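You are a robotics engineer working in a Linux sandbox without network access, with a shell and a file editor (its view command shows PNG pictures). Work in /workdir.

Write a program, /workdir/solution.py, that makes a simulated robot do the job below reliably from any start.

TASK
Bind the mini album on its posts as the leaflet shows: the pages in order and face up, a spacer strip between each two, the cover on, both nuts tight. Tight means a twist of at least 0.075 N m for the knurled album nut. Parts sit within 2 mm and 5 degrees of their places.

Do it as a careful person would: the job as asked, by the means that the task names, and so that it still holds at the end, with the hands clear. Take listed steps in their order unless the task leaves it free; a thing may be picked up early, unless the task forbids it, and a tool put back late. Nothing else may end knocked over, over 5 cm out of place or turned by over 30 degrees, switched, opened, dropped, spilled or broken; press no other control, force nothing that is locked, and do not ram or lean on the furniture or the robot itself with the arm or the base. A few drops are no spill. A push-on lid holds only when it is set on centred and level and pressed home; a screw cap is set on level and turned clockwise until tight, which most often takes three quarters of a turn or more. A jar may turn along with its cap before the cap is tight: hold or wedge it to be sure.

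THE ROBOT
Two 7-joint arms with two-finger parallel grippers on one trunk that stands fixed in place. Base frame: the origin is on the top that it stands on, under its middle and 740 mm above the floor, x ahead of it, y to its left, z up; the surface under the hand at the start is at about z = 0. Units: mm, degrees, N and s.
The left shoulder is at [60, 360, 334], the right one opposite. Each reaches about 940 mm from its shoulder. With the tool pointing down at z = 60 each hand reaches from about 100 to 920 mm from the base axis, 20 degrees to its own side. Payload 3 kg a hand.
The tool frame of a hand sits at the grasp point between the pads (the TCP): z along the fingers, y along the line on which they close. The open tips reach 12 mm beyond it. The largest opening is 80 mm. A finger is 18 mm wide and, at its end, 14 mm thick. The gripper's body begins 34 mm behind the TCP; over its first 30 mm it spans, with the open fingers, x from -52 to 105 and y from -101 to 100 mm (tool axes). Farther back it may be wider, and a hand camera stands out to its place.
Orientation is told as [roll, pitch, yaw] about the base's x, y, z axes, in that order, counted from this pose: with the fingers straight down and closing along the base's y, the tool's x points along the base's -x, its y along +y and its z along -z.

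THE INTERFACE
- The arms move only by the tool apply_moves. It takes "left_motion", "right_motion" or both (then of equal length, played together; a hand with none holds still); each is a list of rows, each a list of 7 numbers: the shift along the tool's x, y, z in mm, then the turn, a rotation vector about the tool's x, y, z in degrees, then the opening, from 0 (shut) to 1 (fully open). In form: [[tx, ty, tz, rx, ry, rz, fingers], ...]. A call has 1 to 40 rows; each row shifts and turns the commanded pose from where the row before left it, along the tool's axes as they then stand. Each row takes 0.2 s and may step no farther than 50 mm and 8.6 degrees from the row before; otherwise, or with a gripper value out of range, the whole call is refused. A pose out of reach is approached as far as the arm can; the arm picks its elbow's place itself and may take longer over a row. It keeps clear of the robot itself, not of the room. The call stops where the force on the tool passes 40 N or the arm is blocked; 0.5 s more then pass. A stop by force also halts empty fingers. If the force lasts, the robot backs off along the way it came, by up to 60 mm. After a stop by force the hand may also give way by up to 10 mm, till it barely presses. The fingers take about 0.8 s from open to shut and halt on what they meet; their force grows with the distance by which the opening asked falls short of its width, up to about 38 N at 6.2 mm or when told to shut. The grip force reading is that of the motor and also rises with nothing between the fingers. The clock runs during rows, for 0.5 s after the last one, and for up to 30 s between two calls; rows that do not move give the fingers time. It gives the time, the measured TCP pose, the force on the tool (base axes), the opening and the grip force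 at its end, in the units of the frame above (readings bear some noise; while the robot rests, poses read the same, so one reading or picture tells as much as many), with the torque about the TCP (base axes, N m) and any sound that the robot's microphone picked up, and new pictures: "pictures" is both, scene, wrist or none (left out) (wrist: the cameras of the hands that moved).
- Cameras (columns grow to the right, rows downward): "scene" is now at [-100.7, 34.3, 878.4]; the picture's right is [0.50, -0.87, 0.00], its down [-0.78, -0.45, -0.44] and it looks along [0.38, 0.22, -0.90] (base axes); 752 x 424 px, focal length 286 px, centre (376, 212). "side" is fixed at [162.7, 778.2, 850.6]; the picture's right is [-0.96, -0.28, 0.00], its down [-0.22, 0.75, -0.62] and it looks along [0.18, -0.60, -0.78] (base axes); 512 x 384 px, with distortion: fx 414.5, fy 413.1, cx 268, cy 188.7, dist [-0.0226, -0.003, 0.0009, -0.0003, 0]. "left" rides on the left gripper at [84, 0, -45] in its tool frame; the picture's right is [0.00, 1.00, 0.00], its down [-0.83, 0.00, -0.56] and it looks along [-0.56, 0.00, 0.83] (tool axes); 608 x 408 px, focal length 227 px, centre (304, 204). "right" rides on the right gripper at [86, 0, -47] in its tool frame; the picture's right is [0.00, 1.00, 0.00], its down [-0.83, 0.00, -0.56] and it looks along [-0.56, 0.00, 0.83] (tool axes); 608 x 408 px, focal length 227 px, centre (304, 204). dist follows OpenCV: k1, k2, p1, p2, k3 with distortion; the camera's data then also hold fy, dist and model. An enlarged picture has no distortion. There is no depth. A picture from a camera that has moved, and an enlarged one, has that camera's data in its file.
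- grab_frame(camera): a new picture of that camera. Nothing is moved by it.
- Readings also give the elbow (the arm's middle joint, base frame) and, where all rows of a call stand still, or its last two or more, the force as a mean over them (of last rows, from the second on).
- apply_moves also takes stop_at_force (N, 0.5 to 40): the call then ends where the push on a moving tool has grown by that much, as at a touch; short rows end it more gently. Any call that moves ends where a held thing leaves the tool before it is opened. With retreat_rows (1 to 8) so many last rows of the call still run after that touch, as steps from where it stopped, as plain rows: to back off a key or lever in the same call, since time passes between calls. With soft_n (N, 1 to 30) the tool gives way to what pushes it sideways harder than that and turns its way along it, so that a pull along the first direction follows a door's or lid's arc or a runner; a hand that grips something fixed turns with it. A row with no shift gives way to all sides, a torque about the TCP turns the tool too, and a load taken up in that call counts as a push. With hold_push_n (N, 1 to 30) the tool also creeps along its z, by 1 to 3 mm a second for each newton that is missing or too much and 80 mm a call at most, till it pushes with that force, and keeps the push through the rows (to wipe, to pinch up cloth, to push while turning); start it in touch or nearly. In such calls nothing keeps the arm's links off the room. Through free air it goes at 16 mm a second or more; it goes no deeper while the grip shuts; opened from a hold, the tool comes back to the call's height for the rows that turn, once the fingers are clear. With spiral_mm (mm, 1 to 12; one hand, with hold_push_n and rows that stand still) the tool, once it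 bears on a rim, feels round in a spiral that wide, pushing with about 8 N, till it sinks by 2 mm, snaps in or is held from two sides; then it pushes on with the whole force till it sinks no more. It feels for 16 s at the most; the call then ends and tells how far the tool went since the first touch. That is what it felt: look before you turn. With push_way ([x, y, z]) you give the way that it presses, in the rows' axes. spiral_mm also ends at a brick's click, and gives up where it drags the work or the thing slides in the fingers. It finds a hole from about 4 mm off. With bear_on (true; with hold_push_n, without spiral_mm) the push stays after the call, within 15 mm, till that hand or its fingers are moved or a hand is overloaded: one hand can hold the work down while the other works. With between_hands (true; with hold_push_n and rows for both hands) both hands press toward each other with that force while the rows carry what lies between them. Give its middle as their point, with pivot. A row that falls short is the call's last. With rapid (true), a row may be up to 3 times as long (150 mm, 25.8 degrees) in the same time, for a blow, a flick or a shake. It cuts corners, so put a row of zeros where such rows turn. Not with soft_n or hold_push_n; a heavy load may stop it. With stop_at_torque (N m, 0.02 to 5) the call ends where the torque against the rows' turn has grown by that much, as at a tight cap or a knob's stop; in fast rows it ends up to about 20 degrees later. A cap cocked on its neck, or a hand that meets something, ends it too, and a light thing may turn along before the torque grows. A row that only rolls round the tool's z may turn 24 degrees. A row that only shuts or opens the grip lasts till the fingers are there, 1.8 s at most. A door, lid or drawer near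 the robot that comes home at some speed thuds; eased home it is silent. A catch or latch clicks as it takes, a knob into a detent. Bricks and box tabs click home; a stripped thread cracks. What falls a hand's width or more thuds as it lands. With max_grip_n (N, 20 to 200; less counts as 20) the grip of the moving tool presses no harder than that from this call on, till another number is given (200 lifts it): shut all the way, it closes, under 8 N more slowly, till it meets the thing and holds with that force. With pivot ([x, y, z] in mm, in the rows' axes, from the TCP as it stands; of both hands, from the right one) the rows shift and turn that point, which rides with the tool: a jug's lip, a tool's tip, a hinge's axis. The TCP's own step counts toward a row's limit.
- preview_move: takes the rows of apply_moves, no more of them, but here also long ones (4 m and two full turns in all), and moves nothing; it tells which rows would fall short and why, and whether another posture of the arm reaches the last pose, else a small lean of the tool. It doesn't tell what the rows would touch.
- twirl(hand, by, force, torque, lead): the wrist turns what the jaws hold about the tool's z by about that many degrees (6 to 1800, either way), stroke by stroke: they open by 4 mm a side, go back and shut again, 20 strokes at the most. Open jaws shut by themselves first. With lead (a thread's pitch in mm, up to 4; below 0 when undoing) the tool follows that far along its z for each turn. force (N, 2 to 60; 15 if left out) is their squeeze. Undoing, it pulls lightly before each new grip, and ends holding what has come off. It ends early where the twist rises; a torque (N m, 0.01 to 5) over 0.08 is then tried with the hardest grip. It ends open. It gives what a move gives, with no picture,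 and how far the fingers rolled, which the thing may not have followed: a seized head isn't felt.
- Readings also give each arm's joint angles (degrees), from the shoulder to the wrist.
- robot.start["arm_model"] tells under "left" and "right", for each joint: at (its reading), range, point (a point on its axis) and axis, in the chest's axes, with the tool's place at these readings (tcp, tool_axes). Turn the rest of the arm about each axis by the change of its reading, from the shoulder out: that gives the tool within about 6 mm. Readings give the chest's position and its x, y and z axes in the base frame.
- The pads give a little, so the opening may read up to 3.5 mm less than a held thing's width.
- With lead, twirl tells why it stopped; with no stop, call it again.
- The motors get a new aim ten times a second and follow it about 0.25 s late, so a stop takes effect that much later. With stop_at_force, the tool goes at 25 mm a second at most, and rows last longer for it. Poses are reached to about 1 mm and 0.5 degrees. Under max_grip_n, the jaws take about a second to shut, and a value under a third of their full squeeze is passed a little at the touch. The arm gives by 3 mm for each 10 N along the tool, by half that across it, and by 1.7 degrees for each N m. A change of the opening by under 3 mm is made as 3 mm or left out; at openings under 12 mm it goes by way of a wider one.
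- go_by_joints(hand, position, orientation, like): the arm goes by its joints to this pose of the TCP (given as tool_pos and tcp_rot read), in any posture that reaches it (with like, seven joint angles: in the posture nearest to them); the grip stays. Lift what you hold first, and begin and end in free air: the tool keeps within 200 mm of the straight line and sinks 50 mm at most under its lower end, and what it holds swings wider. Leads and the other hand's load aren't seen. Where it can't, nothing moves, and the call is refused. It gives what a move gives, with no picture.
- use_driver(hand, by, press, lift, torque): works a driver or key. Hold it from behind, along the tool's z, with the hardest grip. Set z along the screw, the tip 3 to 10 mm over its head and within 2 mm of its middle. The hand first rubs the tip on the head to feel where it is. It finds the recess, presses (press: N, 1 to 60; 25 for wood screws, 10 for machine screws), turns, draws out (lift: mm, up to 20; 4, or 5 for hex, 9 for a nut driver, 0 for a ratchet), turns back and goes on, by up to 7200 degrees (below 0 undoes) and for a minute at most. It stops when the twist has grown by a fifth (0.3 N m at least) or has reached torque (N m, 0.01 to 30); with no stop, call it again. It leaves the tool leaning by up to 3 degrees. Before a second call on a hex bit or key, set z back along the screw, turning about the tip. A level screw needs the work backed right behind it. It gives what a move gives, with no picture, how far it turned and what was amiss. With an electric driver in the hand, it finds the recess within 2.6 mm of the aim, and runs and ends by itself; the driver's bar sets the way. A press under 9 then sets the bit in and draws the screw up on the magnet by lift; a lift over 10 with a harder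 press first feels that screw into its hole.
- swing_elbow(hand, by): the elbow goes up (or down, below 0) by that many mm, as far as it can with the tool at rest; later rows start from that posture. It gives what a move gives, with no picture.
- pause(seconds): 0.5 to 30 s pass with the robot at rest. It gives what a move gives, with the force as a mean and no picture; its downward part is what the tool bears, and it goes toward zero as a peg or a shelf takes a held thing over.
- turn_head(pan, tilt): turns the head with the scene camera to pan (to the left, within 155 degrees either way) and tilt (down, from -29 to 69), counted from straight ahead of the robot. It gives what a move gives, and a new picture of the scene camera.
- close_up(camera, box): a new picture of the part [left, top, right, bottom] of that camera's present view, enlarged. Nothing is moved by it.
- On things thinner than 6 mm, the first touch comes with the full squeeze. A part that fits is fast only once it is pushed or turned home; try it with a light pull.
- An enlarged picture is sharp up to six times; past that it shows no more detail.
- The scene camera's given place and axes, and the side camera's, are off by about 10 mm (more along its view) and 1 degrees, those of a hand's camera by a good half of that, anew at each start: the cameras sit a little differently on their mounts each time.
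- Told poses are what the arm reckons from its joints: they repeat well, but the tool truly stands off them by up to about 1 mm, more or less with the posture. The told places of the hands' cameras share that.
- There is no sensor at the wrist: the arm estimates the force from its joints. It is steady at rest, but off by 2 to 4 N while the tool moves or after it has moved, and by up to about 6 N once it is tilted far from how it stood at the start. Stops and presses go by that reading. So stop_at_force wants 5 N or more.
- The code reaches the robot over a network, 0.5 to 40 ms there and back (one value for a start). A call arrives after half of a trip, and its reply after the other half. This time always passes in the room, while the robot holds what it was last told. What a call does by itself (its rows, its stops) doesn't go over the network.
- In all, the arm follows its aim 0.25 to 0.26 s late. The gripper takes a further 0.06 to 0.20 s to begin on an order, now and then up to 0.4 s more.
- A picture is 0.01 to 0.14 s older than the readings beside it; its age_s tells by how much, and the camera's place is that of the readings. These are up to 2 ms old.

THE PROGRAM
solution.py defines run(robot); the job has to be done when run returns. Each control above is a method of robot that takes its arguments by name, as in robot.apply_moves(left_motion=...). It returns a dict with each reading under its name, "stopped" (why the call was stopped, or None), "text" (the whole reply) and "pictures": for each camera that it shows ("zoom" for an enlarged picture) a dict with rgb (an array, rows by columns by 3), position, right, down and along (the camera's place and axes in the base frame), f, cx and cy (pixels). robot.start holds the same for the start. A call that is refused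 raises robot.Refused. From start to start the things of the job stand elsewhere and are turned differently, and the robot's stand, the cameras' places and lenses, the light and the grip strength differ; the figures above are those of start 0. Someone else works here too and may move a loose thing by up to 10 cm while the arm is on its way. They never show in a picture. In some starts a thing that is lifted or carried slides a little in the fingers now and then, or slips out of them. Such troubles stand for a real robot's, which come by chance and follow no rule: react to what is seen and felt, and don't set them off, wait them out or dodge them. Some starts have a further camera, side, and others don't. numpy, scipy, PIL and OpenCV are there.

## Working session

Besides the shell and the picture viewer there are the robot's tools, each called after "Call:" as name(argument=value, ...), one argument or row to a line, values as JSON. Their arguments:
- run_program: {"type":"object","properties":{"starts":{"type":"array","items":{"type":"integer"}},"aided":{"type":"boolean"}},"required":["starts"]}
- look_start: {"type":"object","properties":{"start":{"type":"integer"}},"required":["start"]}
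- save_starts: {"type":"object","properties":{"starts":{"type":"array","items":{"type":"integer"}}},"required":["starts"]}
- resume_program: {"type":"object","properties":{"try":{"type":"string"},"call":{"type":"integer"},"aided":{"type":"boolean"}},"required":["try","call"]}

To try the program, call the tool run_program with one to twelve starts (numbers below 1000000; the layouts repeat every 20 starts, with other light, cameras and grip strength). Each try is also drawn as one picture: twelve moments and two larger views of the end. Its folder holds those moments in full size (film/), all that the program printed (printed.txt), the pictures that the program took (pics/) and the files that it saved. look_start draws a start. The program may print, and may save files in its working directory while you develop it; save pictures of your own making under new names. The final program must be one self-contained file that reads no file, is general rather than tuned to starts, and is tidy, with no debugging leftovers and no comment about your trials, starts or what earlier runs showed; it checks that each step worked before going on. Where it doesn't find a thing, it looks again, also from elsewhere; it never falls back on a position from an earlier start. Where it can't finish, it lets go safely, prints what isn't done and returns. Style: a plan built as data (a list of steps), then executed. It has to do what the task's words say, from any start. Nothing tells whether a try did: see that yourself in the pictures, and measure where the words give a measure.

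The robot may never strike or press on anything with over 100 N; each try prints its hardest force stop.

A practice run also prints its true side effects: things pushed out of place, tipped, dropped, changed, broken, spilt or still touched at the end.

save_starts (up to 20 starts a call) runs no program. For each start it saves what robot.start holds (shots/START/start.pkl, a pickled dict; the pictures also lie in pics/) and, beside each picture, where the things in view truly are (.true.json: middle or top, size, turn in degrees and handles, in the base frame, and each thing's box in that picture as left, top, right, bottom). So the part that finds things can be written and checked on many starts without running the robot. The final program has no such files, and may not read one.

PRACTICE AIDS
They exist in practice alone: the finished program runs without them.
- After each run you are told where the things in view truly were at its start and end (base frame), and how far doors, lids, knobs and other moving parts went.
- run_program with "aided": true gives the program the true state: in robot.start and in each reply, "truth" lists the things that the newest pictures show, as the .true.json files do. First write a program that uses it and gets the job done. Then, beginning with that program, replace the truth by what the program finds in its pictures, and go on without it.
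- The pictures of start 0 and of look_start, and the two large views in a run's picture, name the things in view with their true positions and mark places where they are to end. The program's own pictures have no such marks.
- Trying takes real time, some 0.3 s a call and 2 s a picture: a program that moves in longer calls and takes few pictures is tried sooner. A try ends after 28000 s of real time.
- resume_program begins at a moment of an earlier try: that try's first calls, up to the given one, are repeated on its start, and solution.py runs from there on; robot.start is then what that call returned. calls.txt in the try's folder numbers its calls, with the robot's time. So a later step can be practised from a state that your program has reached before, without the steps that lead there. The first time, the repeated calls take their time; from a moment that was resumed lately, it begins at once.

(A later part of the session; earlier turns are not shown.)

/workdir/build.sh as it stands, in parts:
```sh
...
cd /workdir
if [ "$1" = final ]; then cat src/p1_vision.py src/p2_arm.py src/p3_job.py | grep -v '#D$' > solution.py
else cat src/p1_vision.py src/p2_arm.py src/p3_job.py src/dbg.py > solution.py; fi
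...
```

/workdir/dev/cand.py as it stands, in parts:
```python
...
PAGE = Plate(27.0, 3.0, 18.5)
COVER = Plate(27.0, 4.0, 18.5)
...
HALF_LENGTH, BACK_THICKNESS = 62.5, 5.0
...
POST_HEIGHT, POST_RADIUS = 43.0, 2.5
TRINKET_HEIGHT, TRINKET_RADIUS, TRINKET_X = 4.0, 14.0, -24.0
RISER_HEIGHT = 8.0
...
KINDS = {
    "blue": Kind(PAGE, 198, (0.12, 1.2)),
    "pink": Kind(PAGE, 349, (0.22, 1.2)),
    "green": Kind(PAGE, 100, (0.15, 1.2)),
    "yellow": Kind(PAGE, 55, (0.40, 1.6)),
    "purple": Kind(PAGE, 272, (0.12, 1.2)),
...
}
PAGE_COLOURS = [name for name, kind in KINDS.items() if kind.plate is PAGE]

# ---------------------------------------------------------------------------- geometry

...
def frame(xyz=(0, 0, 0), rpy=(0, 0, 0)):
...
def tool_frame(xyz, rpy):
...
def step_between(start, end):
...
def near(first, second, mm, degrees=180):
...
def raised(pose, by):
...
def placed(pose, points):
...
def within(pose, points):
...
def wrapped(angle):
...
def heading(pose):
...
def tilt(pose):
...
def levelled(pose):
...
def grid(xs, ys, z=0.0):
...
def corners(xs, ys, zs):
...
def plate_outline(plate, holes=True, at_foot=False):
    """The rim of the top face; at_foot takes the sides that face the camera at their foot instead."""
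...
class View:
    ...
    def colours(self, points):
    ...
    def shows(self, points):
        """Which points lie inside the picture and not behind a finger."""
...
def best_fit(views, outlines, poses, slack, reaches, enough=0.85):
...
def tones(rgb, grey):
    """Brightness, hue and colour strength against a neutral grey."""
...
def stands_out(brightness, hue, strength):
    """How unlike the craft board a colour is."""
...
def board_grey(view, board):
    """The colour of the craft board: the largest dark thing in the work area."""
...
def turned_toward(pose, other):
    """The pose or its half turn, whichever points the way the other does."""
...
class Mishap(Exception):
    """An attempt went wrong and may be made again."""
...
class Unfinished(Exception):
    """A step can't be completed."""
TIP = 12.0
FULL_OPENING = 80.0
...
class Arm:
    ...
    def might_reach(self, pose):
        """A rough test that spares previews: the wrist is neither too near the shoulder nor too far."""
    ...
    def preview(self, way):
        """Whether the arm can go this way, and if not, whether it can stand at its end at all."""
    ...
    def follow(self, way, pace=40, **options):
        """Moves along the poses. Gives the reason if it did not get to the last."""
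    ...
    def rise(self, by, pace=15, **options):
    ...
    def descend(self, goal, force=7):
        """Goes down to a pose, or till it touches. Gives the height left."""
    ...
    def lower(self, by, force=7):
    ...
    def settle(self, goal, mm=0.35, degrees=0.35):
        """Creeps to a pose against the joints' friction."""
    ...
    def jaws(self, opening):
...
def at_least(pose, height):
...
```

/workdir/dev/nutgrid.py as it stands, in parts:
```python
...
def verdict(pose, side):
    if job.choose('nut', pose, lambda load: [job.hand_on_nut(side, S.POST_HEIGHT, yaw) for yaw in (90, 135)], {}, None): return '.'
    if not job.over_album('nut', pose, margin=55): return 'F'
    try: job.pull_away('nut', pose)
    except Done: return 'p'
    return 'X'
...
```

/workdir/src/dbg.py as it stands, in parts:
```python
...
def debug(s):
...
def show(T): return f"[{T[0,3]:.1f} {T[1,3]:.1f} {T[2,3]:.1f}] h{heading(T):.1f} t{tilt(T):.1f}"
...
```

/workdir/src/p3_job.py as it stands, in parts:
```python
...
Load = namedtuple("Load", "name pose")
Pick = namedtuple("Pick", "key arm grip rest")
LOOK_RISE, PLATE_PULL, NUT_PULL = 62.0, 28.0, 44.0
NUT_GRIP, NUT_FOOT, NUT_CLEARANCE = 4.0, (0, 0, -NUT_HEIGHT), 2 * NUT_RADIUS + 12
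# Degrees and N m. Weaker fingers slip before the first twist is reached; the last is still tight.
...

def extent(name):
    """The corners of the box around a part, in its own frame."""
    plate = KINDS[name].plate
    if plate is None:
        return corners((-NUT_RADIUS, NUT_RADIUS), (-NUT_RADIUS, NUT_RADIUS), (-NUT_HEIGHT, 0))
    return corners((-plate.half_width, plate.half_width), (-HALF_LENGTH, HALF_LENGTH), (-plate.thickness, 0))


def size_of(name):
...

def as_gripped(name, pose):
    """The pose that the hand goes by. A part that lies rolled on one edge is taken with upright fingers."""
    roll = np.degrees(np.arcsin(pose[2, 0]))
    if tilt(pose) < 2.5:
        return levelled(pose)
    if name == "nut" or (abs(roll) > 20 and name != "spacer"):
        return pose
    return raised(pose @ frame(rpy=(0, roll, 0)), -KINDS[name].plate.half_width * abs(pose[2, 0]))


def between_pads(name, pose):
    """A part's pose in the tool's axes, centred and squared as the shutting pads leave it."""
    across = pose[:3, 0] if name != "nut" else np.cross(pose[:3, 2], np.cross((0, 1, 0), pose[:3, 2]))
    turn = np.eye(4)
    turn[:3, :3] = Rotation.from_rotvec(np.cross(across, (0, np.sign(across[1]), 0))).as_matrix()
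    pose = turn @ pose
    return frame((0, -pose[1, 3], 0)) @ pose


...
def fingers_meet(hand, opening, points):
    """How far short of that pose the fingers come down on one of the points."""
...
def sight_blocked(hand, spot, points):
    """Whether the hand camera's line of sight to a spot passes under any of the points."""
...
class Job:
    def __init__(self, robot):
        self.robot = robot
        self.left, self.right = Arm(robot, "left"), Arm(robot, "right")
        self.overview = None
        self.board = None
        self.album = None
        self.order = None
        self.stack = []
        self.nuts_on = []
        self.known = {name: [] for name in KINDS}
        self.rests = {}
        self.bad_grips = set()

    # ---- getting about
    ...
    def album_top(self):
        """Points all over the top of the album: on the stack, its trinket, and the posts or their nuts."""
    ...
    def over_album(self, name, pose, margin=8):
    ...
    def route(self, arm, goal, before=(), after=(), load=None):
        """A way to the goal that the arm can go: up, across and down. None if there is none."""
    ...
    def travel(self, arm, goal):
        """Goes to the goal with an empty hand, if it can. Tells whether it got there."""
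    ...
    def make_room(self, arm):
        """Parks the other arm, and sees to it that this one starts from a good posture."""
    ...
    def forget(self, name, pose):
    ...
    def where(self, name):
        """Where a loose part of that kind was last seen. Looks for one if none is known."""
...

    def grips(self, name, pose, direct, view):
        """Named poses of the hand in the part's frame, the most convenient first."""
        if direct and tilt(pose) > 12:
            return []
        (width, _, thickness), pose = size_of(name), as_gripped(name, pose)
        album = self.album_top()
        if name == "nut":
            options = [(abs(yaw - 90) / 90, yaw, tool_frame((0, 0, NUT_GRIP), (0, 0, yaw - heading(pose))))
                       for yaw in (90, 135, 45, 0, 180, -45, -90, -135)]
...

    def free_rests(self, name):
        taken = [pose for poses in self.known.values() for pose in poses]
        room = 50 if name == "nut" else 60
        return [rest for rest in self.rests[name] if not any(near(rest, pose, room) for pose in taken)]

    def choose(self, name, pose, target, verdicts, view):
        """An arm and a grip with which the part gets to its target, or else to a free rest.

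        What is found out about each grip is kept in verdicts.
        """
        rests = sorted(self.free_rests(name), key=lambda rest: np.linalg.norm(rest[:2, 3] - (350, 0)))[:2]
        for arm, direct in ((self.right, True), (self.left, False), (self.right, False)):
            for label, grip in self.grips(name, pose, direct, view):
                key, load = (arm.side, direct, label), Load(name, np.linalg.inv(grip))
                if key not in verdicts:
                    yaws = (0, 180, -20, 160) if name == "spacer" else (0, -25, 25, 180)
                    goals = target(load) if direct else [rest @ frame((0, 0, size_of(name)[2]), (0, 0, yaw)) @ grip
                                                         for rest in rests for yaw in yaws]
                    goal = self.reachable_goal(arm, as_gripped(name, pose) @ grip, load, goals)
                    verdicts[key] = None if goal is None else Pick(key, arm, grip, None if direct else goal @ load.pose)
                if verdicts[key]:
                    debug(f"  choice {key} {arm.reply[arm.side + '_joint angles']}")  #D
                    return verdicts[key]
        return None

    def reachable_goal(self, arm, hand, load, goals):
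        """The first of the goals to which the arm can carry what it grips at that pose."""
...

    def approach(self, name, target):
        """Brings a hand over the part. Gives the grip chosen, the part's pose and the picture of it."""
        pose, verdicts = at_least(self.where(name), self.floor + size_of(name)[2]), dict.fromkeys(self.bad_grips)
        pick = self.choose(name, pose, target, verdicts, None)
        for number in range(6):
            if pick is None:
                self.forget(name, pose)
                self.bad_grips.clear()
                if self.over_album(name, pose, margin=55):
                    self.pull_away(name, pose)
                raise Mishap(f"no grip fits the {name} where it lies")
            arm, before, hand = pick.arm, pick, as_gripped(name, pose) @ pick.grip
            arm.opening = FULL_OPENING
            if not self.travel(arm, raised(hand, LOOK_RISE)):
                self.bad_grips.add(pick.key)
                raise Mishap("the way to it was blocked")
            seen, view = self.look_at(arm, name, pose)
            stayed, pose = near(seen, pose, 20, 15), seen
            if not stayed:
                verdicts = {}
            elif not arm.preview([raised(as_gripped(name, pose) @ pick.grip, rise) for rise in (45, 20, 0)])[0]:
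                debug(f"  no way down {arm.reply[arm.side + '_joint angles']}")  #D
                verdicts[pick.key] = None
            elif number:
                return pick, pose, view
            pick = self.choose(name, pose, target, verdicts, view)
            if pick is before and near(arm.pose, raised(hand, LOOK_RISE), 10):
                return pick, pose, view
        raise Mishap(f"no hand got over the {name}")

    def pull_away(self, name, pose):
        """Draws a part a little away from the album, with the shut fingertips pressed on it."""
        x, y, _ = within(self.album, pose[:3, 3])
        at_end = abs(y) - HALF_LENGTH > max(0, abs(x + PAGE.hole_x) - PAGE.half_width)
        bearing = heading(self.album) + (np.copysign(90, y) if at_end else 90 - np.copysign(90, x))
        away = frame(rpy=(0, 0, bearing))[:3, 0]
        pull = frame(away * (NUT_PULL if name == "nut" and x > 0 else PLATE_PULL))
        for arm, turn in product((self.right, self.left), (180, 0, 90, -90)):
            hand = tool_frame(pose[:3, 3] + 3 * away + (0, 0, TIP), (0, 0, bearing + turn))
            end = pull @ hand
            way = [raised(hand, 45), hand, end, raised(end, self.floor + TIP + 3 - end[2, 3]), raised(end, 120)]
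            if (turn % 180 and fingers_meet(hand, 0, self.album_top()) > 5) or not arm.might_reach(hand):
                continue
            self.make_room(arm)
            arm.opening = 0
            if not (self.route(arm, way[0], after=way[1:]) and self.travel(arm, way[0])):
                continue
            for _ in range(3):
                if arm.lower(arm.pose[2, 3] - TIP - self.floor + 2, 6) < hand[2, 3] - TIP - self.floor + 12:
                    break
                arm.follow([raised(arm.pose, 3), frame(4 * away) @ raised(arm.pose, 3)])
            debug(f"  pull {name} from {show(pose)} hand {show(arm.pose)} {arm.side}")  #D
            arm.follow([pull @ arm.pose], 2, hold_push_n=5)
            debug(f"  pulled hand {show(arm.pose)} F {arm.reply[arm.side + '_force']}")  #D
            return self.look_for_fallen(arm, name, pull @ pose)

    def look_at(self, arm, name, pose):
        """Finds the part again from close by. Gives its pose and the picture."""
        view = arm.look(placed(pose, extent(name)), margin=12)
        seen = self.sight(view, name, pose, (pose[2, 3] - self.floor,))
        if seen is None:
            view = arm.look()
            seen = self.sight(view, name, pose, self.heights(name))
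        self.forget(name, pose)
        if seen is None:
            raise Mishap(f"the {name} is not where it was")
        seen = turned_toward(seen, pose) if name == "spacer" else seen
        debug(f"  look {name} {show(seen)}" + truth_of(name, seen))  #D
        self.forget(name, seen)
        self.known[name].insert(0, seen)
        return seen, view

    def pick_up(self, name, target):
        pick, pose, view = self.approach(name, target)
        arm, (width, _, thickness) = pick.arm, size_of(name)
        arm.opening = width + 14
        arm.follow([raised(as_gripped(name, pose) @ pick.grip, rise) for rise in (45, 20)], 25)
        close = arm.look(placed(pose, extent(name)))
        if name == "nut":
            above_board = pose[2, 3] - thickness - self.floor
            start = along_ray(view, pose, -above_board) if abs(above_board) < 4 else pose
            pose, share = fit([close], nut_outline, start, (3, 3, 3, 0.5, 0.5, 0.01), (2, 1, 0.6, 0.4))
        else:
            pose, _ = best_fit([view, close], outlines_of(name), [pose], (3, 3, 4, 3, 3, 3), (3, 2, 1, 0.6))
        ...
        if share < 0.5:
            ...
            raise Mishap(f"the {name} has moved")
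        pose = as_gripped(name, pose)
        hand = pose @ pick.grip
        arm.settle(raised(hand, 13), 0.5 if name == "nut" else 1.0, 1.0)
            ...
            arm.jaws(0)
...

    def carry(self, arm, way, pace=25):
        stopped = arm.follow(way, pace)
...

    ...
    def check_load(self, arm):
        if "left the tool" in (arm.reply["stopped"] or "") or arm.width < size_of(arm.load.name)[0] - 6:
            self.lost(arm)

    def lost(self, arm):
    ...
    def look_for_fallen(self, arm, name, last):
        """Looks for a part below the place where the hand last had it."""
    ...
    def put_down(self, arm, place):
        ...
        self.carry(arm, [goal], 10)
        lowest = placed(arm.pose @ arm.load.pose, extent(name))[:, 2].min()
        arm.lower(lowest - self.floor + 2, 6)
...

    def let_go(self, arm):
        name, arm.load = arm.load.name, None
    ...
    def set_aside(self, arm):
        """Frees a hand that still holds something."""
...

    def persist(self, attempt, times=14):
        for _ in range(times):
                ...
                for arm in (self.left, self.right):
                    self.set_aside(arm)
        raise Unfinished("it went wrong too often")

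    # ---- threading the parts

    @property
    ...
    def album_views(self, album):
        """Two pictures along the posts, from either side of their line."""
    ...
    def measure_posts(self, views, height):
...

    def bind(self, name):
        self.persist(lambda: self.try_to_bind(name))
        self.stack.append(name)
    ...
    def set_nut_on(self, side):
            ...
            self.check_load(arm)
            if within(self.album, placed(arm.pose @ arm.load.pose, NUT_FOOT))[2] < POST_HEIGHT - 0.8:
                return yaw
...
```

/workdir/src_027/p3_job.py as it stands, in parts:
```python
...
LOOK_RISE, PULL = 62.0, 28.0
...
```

```bash
cd /workdir; cp -r src src_051; python3 - <<'E'
p='src/p3_job.py'; s=open(p).read()
def sub(old, new):
    global s
    assert s.count(old) == 1, (s.count(old), old)
    s = s.replace(old, new)
def between(a, b, new):
    global s
    i = s.index(a); j = s.index(b, i); s = s[:i] + new + s[j:]

sub('LOOK_RISE, PLATE_PULL, NUT_PULL = 62.0, 28.0, 44.0\n', 'LOOK_RISE, PULL, LEAST_WIDTH = 62.0, 44.0, 10.0\n')
sub('''def extent(name):
''', '''class Grip(namedtuple("Grip", "offset height lean yaw on_trinket", defaults=[False])):
    """Where a hand takes a part, in the part's frame: by its edges, or by the trinket on a page."""

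    @property
    def pose(self):
        return tool_frame((self.on_trinket * (TRINKET_X + PAGE.hole_x), self.offset, self.height),
                          (0, self.lean, self.yaw))

    @property
    def spot(self):
        """What grips have in common whose fingers come down in the same places."""
        return self.offset, self.yaw % 180, self.on_trinket

    def opening(self, name):
        return 52 if self.on_trinket else size_of(name)[0] + 14

    def holds(self, name, width):
        return LEAST_WIDTH < width < 45 if self.on_trinket else abs(width - size_of(name)[0] + 1) < 3.5


def extent(name):
''')
between('def as_gripped(name, pose):', 'def between_pads', '')
sub('''        self.bad_grips = set()
''', '''        self.blocked_picks, self.bad_spots, self.vain_pulls = set(), set(), 0
''')
between('    def grips(self, name, pose, direct, view):', '    def free_rests', '''    def as_gripped(self, name, pose, grip):
        """The pose that the hand goes by. It rolls with a part only where there is room below the lower edge."""
        plate = KINDS[name].plate
        if plate is None:
            pose = pose @ frame(rpy=(0, 0, -heading(pose)))
        if tilt(pose) < 2.5:
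            return levelled(pose)
        if plate is None or grip.on_trinket:
            return pose
        roll, sag = np.degrees(np.arcsin(pose[2, 0])), plate.half_width * abs(pose[2, 0])
        room = placed(pose, (0, grip.offset, -plate.thickness))[2] - sag - self.floor
        upright = name == "spacer" or (room < 4 and abs(roll) < 20)
        return raised(pose @ frame(rpy=(0, roll, 0)), -sag) if upright else pose

    def hand_on(self, name, pose, grip):
        return self.as_gripped(name, pose, grip) @ grip.pose

    def grip_costs(self, name, pose, direct):
        """The grips for that kind of part, each with how awkward it is."""
        if name == "nut":
            return {Grip(0, NUT_GRIP, 0, yaw): abs(yaw - 90) / 90 for yaw in (90, 135, 45, 0, 180, -45, -90, -135)}
        depth, leans = (1.5, (0,)) if direct else (3.0, (0, 15, 30, -10, 42))
        offsets = (0, -9, 9, -43, 43) if name == "spacer" else (0, -15, 15, -28, 28)
        if not direct:
            offsets += (-25, 25, -54, 54) if name == "spacer" and self.over_album(name, pose) else (-50, 50)
        costs = {Grip(offset, TIP - size_of(name)[2] - depth, lean, yaw): abs(offset) / 30
                 for lean, offset, yaw in product(leans, offsets, (90, -90))}
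        if not direct and name in TRINKET_PAGES:
            costs.update({Grip(0, TIP - 1, lean, yaw, on_trinket=True): 2.0 if yaw % 180 else 1.0
                          for lean, yaw in product((0, 15, -15), (0, 180, 90, -90))})
        return {grip: cost + abs(grip.lean) / 12 + abs(wrapped(heading(pose) + grip.yaw - 45)) / 400
                for grip, cost in costs.items()}

    def grips(self, name, pose, direct, view):
        """The grips that may fit a part where it lies, the most promising first."""
        if len(self.bad_spots) > (1 if direct else 4) or (direct and tilt(pose) > 12):
            return []
        album, costs = self.album_top(), {}
        grey = None if view is None else board_grey(view, self.board)
        beside = size_of(name)[0] / 2 + np.linspace(3, 21, 8)
        prints = grid(np.linspace(-10, 10, 9), np.r_[-beside, beside], TIP - 2)
        for grip, cost in self.grip_costs(name, pose, direct).items():
            hand = self.hand_on(name, pose, grip)
            short = fingers_meet(hand, grip.opening(name), album)
            hidden = name == "nut" and sight_blocked(raised(hand, 20), placed(pose, (0, 0, -3)), album)
            if short >= 6 or hidden or grip.spot in self.bad_spots:
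                continue
            costs[grip] = cost + short
            if view is not None and not grip.on_trinket:
                points = placed(hand, prints)
                costs[grip] += 8 * np.mean(stands_out(*tones(view.colours(points), grey)) * view.shows(points))
        return sorted(costs, key=costs.get)

''')
sub('''            for label, grip in self.grips(name, pose, direct, view):
                key, load = (arm.side, direct, label), Load(name, np.linalg.inv(grip))
''', '''            for grip in self.grips(name, pose, direct, view):
                key, load = (arm.side, direct, grip), Load(name, np.linalg.inv(grip.pose))
''')
sub('''                    goals = target(load) if direct else [rest @ frame((0, 0, size_of(name)[2]), (0, 0, yaw)) @ grip
                                                         for rest in rests for yaw in yaws]
                    goal = self.reachable_goal(arm, as_gripped(name, pose) @ grip, load, goals)
''', '''                    goals = target(load) if direct else [rest @ frame((0, 0, size_of(name)[2]), (0, 0, yaw)) @ grip.pose
                                                         for rest in rests for yaw in yaws]
                    goal = self.reachable_goal(arm, self.hand_on(name, pose, grip), load, goals)
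''')
sub('''debug(f"  choice {key} {arm.reply''', '''debug(f"  choice {key[:2] + tuple(map(float, grip))} {arm.reply''')
between('    def approach(self, name, target):', '    def look_at(', '''    def approach(self, name, target):
        """Brings a hand over the part. Gives the grip chosen, the part's pose and the picture of it."""
        pose, verdicts = at_least(self.where(name), self.floor + size_of(name)[2]), dict.fromkeys(self.blocked_picks)
        pick = self.choose(name, pose, target, verdicts, None)
        for number in range(6):
            if pick is None:
                self.forget(name, pose)
                self.blocked_picks, self.bad_spots = set(), set()
                self.pull_free(name, pose)
                raise Mishap(f"no grip fits the {name} where it lies")
            arm, before, hand = pick.arm, pick, self.hand_on(name, pose, pick.grip)
            arm.opening = FULL_OPENING
            if not self.travel(arm, raised(hand, LOOK_RISE)):
                self.blocked_picks.add(pick.key)
                raise Mishap("the way to it was blocked")
            seen, view = self.look_at(arm, name, pose)
            stayed, pose = near(seen, pose, 20, 15), seen
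            if not stayed:
                verdicts, self.bad_spots = {}, set()
            elif not arm.preview([raised(self.hand_on(name, pose, pick.grip), rise) for rise in (45, 20, 0)])[0]:
                debug(f"  no way down {arm.reply[arm.side + '_joint angles']}")  #D
                verdicts[pick.key] = None
            elif number:
                return pick, pose, view
            pick = self.choose(name, pose, target, verdicts, view)
            if pick is before and near(arm.pose, raised(hand, LOOK_RISE), 10):
                return pick, pose, view
        raise Mishap(f"no hand got over the {name}")

    def ways_out(self, name, pose):
        """Shifts that may free a part and keep it on the board: away from the album, or along its own length."""
        x, y, _ = within(self.album, pose[:3, 3])
        at_end = abs(y) - HALF_LENGTH > max(0, abs(x + PAGE.hole_x) - PAGE.half_width)
        away = self.album[:2, 1] * np.sign(y) if at_end else self.album[:2, 0] * np.sign(x)
        along = turned_toward(pose, self.album)[:2, 1] * np.sign(y)
        ways = [away] * int(self.over_album(name, pose, margin=55)) + [along, -along]
        ends = np.clip(pose[:2, 3] + PULL * np.array(ways), self.board.low + 16, self.board.high - 16)
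        shifts = [np.r_[shift, 0] for shift in ends - pose[:2, 3] if np.linalg.norm(shift) > 10]
        return np.roll(shifts, -self.vain_pulls, 0)

    def pull_free(self, name, pose):
        """Gets a hand over a part that no grip fits, and draws it a little way out."""
        for shift, arm, turn in product(self.ways_out(name, pose), (self.right, self.left), (180, 0, 90, -90)):
            ahead, bearing = shift / np.linalg.norm(shift), np.degrees(np.arctan2(shift[1], shift[0]))
            hand = tool_frame(pose[:3, 3] + 3 * ahead + (0, 0, TIP), (0, 0, bearing + turn))
            above, end = raised(hand, LOOK_RISE), frame(shift) @ hand
            way = [hand, end, raised(end, self.floor + TIP + 3 - end[2, 3]), raised(end, 120)]
            if (turn % 180 and fingers_meet(hand, 0, self.album_top()) > 5) or not arm.might_reach(hand):
                continue
            self.make_room(arm)
            arm.opening = FULL_OPENING
            if self.route(arm, above, after=way) and self.travel(arm, above):
                if near(self.look_at(arm, name, pose)[0], pose, 4):
                    self.forget(name, pose)
                    self.pull(arm, name, pose, shift)
                    self.look_for_fallen(arm, name, frame(shift) @ pose)
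                    self.vain_pulls += any(near(other, pose, 8) for other in self.known[name])
                return

    def pull(self, arm, name, pose, shift):
        """Presses the shut fingertips on the part below and moves them, as long as they stay on it."""
        arm.jaws(0)
        arm.follow([raised(arm.pose, 45 - LOOK_RISE)], 15)
        for _ in range(3):
            if arm.lower(arm.pose[2, 3] - TIP - self.floor + 2, 6) < pose[2, 3] - self.floor + 12:
                break
            arm.follow([raised(arm.pose, 3), frame(4 * shift / np.linalg.norm(shift)) @ raised(arm.pose, 3)])
        debug(f"  pull {name} from {show(pose)} by {shift.round()} hand {show(arm.pose)} {arm.side}")  #D
        for _ in range(4):
            if arm.pose[2, 3] - TIP > self.floor + size_of(name)[2] / 2:
                arm.follow([frame(shift / 4) @ arm.pose], 2, hold_push_n=5)
        debug(f"  pulled hand {show(arm.pose)} F {arm.reply[arm.side + '_force']}")  #D

''')
sub('''        arm, (width, _, thickness) = pick.arm, size_of(name)
        arm.opening = width + 14
        arm.follow([raised(as_gripped(name, pose) @ pick.grip, rise) for rise in (45, 20)], 25)
''', '''        arm, grip, thickness = pick.arm, pick.grip, size_of(name)[2]
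        arm.opening = grip.opening(name)
        arm.follow([raised(self.hand_on(name, pose, grip), rise) for rise in (45, 20)], 25)
''')
between('''        pose = as_gripped(name, pose)
        hand = pose @ pick.grip''', '    def carry(self, arm, way, pace=25):', '''        self.take_hold(arm, name, self.as_gripped(name, pose, grip), grip)
        self.carry(arm, [raised(arm.pose, 25)], 10)
        return pick

    def take_hold(self, arm, name, pose, grip):
        """Shuts the fingers on a part, if they get far enough down beside it."""
        arm.settle(raised(pose @ grip.pose, 13), 0.5 if name == "nut" else 1.0, 1.0)
        flat = name != "nut" and pose[2, 3] - size_of(name)[2] < self.floor + 2.5
        for _ in range(2):
            arm.descend(raised(pose @ grip.pose, -1.5 * flat))
            tips = within(pose, placed(arm.pose, corners((-6, 6), (0,), (TIP,))))
            overlap = TRINKET_HEIGHT * grip.on_trinket - tips[:, 2].min()
            if overlap > (5 if name == "nut" else 1.5):
                arm.jaws(0)
                break
        debug(f"  grip overlap {overlap:.1f} width {arm.width} hand {show(arm.pose)}")  #D
        if not grip.holds(name, arm.width):
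            arm.jaws(grip.opening(name))
            arm.rise(LOOK_RISE)
            self.bad_spots.add(grip.spot)
            raise Mishap(f"the fingers did not get hold of the {name}")
        self.forget(name, pose)
        self.blocked_picks, self.bad_spots, self.vain_pulls = set(), set(), 0
        held = np.linalg.inv(arm.pose) @ pose
        arm.load = Load(name, held if grip.on_trinket else between_pads(name, held))

''')
sub('''or arm.width < size_of(arm.load.name)[0] - 6:
            self.lost(arm)''', '''or arm.width < LEAST_WIDTH:
            self.lost(arm)''')
between('''        lowest = placed(arm.pose @ arm.load.pose, extent(name))[:, 2].min()''', '    def let_go(', '''        for _ in range(3):
            lowest = placed(arm.pose @ arm.load.pose, extent(name))[:, 2].min()
            if arm.lower(lowest - self.floor + 2, 6) < RISER_HEIGHT + 4.5:
                pose = levelled(arm.pose @ arm.load.pose)
                self.let_go(arm)
                return self.known[name].insert(0, pose)
        self.carry(arm, [raised(arm.pose, 20)], 10)
        raise Mishap("the place to lay it down is taken")

''')
sub('def persist(self, attempt, times=14):', 'def persist(self, attempt, times=24):')
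sub('''                    self.set_aside(arm)
        raise Unfinished("it went wrong too often")
''', '''                    self.set_aside(arm)
                if not isinstance(mishap, Slip):
                    self.find_album_again()
        raise Unfinished("it went wrong too often")
''')
sub('''    def bind(self, name):
''', '''    def find_album_again(self):
        """The board lies loose, so a hand that met it may have shifted it."""
        plate, views = KINDS[self.stack[-1]].plate if self.stack else COVER, self.album_views(self.album)
        top = frame((-plate.hole_x, 0, self.stack_height))
        starts = [self.album @ frame((*shift, 0)) @ top
                  for shift in sorted(product((0, -5, 5, -10, 10), repeat=2), key=np.linalg.norm)]
        pose, share = best_fit(views, [plate_outline(plate, holes=False)], starts,
                               (4, 4, 0.3, 0.1, 0.1, 2), (3, 2, 1, 0.6), 0.75)
        debug(f"  again {len(views)} s {share:.2f} moved {step_between(self.album, pose @ np.linalg.inv(top)).round(1)}")  #D
        if len(views) == 2 and share > 0.7:
            x, y, _ = within(self.album, placed(pose @ np.linalg.inv(top), (0, 0, 0)))
            self.album = self.album @ frame((x, y, 0), (0, 0, heading(pose) - heading(self.album)))
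            self.measure_posts(views, self.stack_height)

    def bind(self, name):
''')
sub('< POST_HEIGHT - 0.8:', '< POST_HEIGHT - 1.3:')
open(p,'w').write(s)
p='src/p1_vision.py'; s=open(p).read()
sub('''PAGE_COLOURS = [name for name, kind in KINDS.items() if kind.plate is PAGE]
''','''PAGE_COLOURS = [name for name, kind in KINDS.items() if kind.plate is PAGE]
TRINKET_PAGES = ["blue", "pink", "green", "yellow"]
''')
open(p,'w').write(s)
E
grep -n "bad_grips\|as_gripped\|pull_away" src/p3_job.py; sed -n '/^def support/,/^def fit/p' src/p1_vision.py; sed -i 's/job.pull_away/job.pull_free/' dev/nutgrid.py; ./build.sh final; awk 'length>120' solution.py; python3 -m pyflakes solution.py; cp solution.py dev/cand.py; cp dev/final_027.py solution.py
```

```text
354:    def as_gripped(self, name, pose, grip):
369:        return self.as_gripped(name, pose, grip) @ grip.pose
557:        self.take_hold(arm, name, self.as_gripped(name, pose, grip), grip)
def support(views, outline, pose):
    """The share of an outline's edges that the pictures bear out."""
    hits = {}
    for view in views:
        edges = visible_edges(view, outline, pose)
        for number, edge in enumerate(edges):
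            if len(edge) >= 5:
                found, normal, contrast, span = view.find_edge(edge, 1.5)
                miss = np.abs(view.misses(edge[:, :3], found, normal)[0])
                hits.setdefault(number, []).extend((miss < np.maximum(0.8, 0.22 * span)) & (contrast > EDGE_CONTRAST))
    return sum(np.mean(hit) for hit in hits.values()) / max(len(hits), 0.8 * len(edges))


def fit(views, outline, pose, slack, reaches):
1774 solution.py
python3.13: No module named pyflakes
```

```bash
cd /workdir && ls && wc -l src/*.py && cat build.sh && cat dev/res.py
```

```text
build.sh
dev
pics
runs
shots
solution.py
src
src_017
src_018
src_019
src_020
src_021
src_022
src_023
src_027
src_051
start0
  129 src/dbg.py
  537 src/p1_vision.py
  236 src/p2_arm.py
 1043 src/p3_job.py
 1945 total
#!/bin/bash
cd /workdir
if [ "$1" = final ]; then cat src/p1_vision.py src/p2_arm.py src/p3_job.py | grep -v '#D$' > solution.py
else cat src/p1_vision.py src/p2_arm.py src/p3_job.py src/dbg.py > solution.py; fi
python3 -c "import solution" && wc -l solution.py
"""usage: res.py RUN CK [NAME=value ...] : debug build that resumes from a checkpoint"""
import sys, base64, subprocess, re
subprocess.run(['./build.sh'], cwd='/workdir')
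s = open('/workdir/solution.py').read()
if sys.argv[1] != '-':
    n = int(sys.argv[2]); b = base64.b64encode(open(f'/workdir/runs/{sys.argv[1]}/ck{n:02d}.pkl', 'rb').read()).decode()
    s = s.replace('RESUME = None', f'RESUME = (0, {n - 1}, "{b}")')
s += '\n' + '\n'.join(sys.argv[3:]) + '\n'
open('/workdir/solution.py', 'w').write(s)
```

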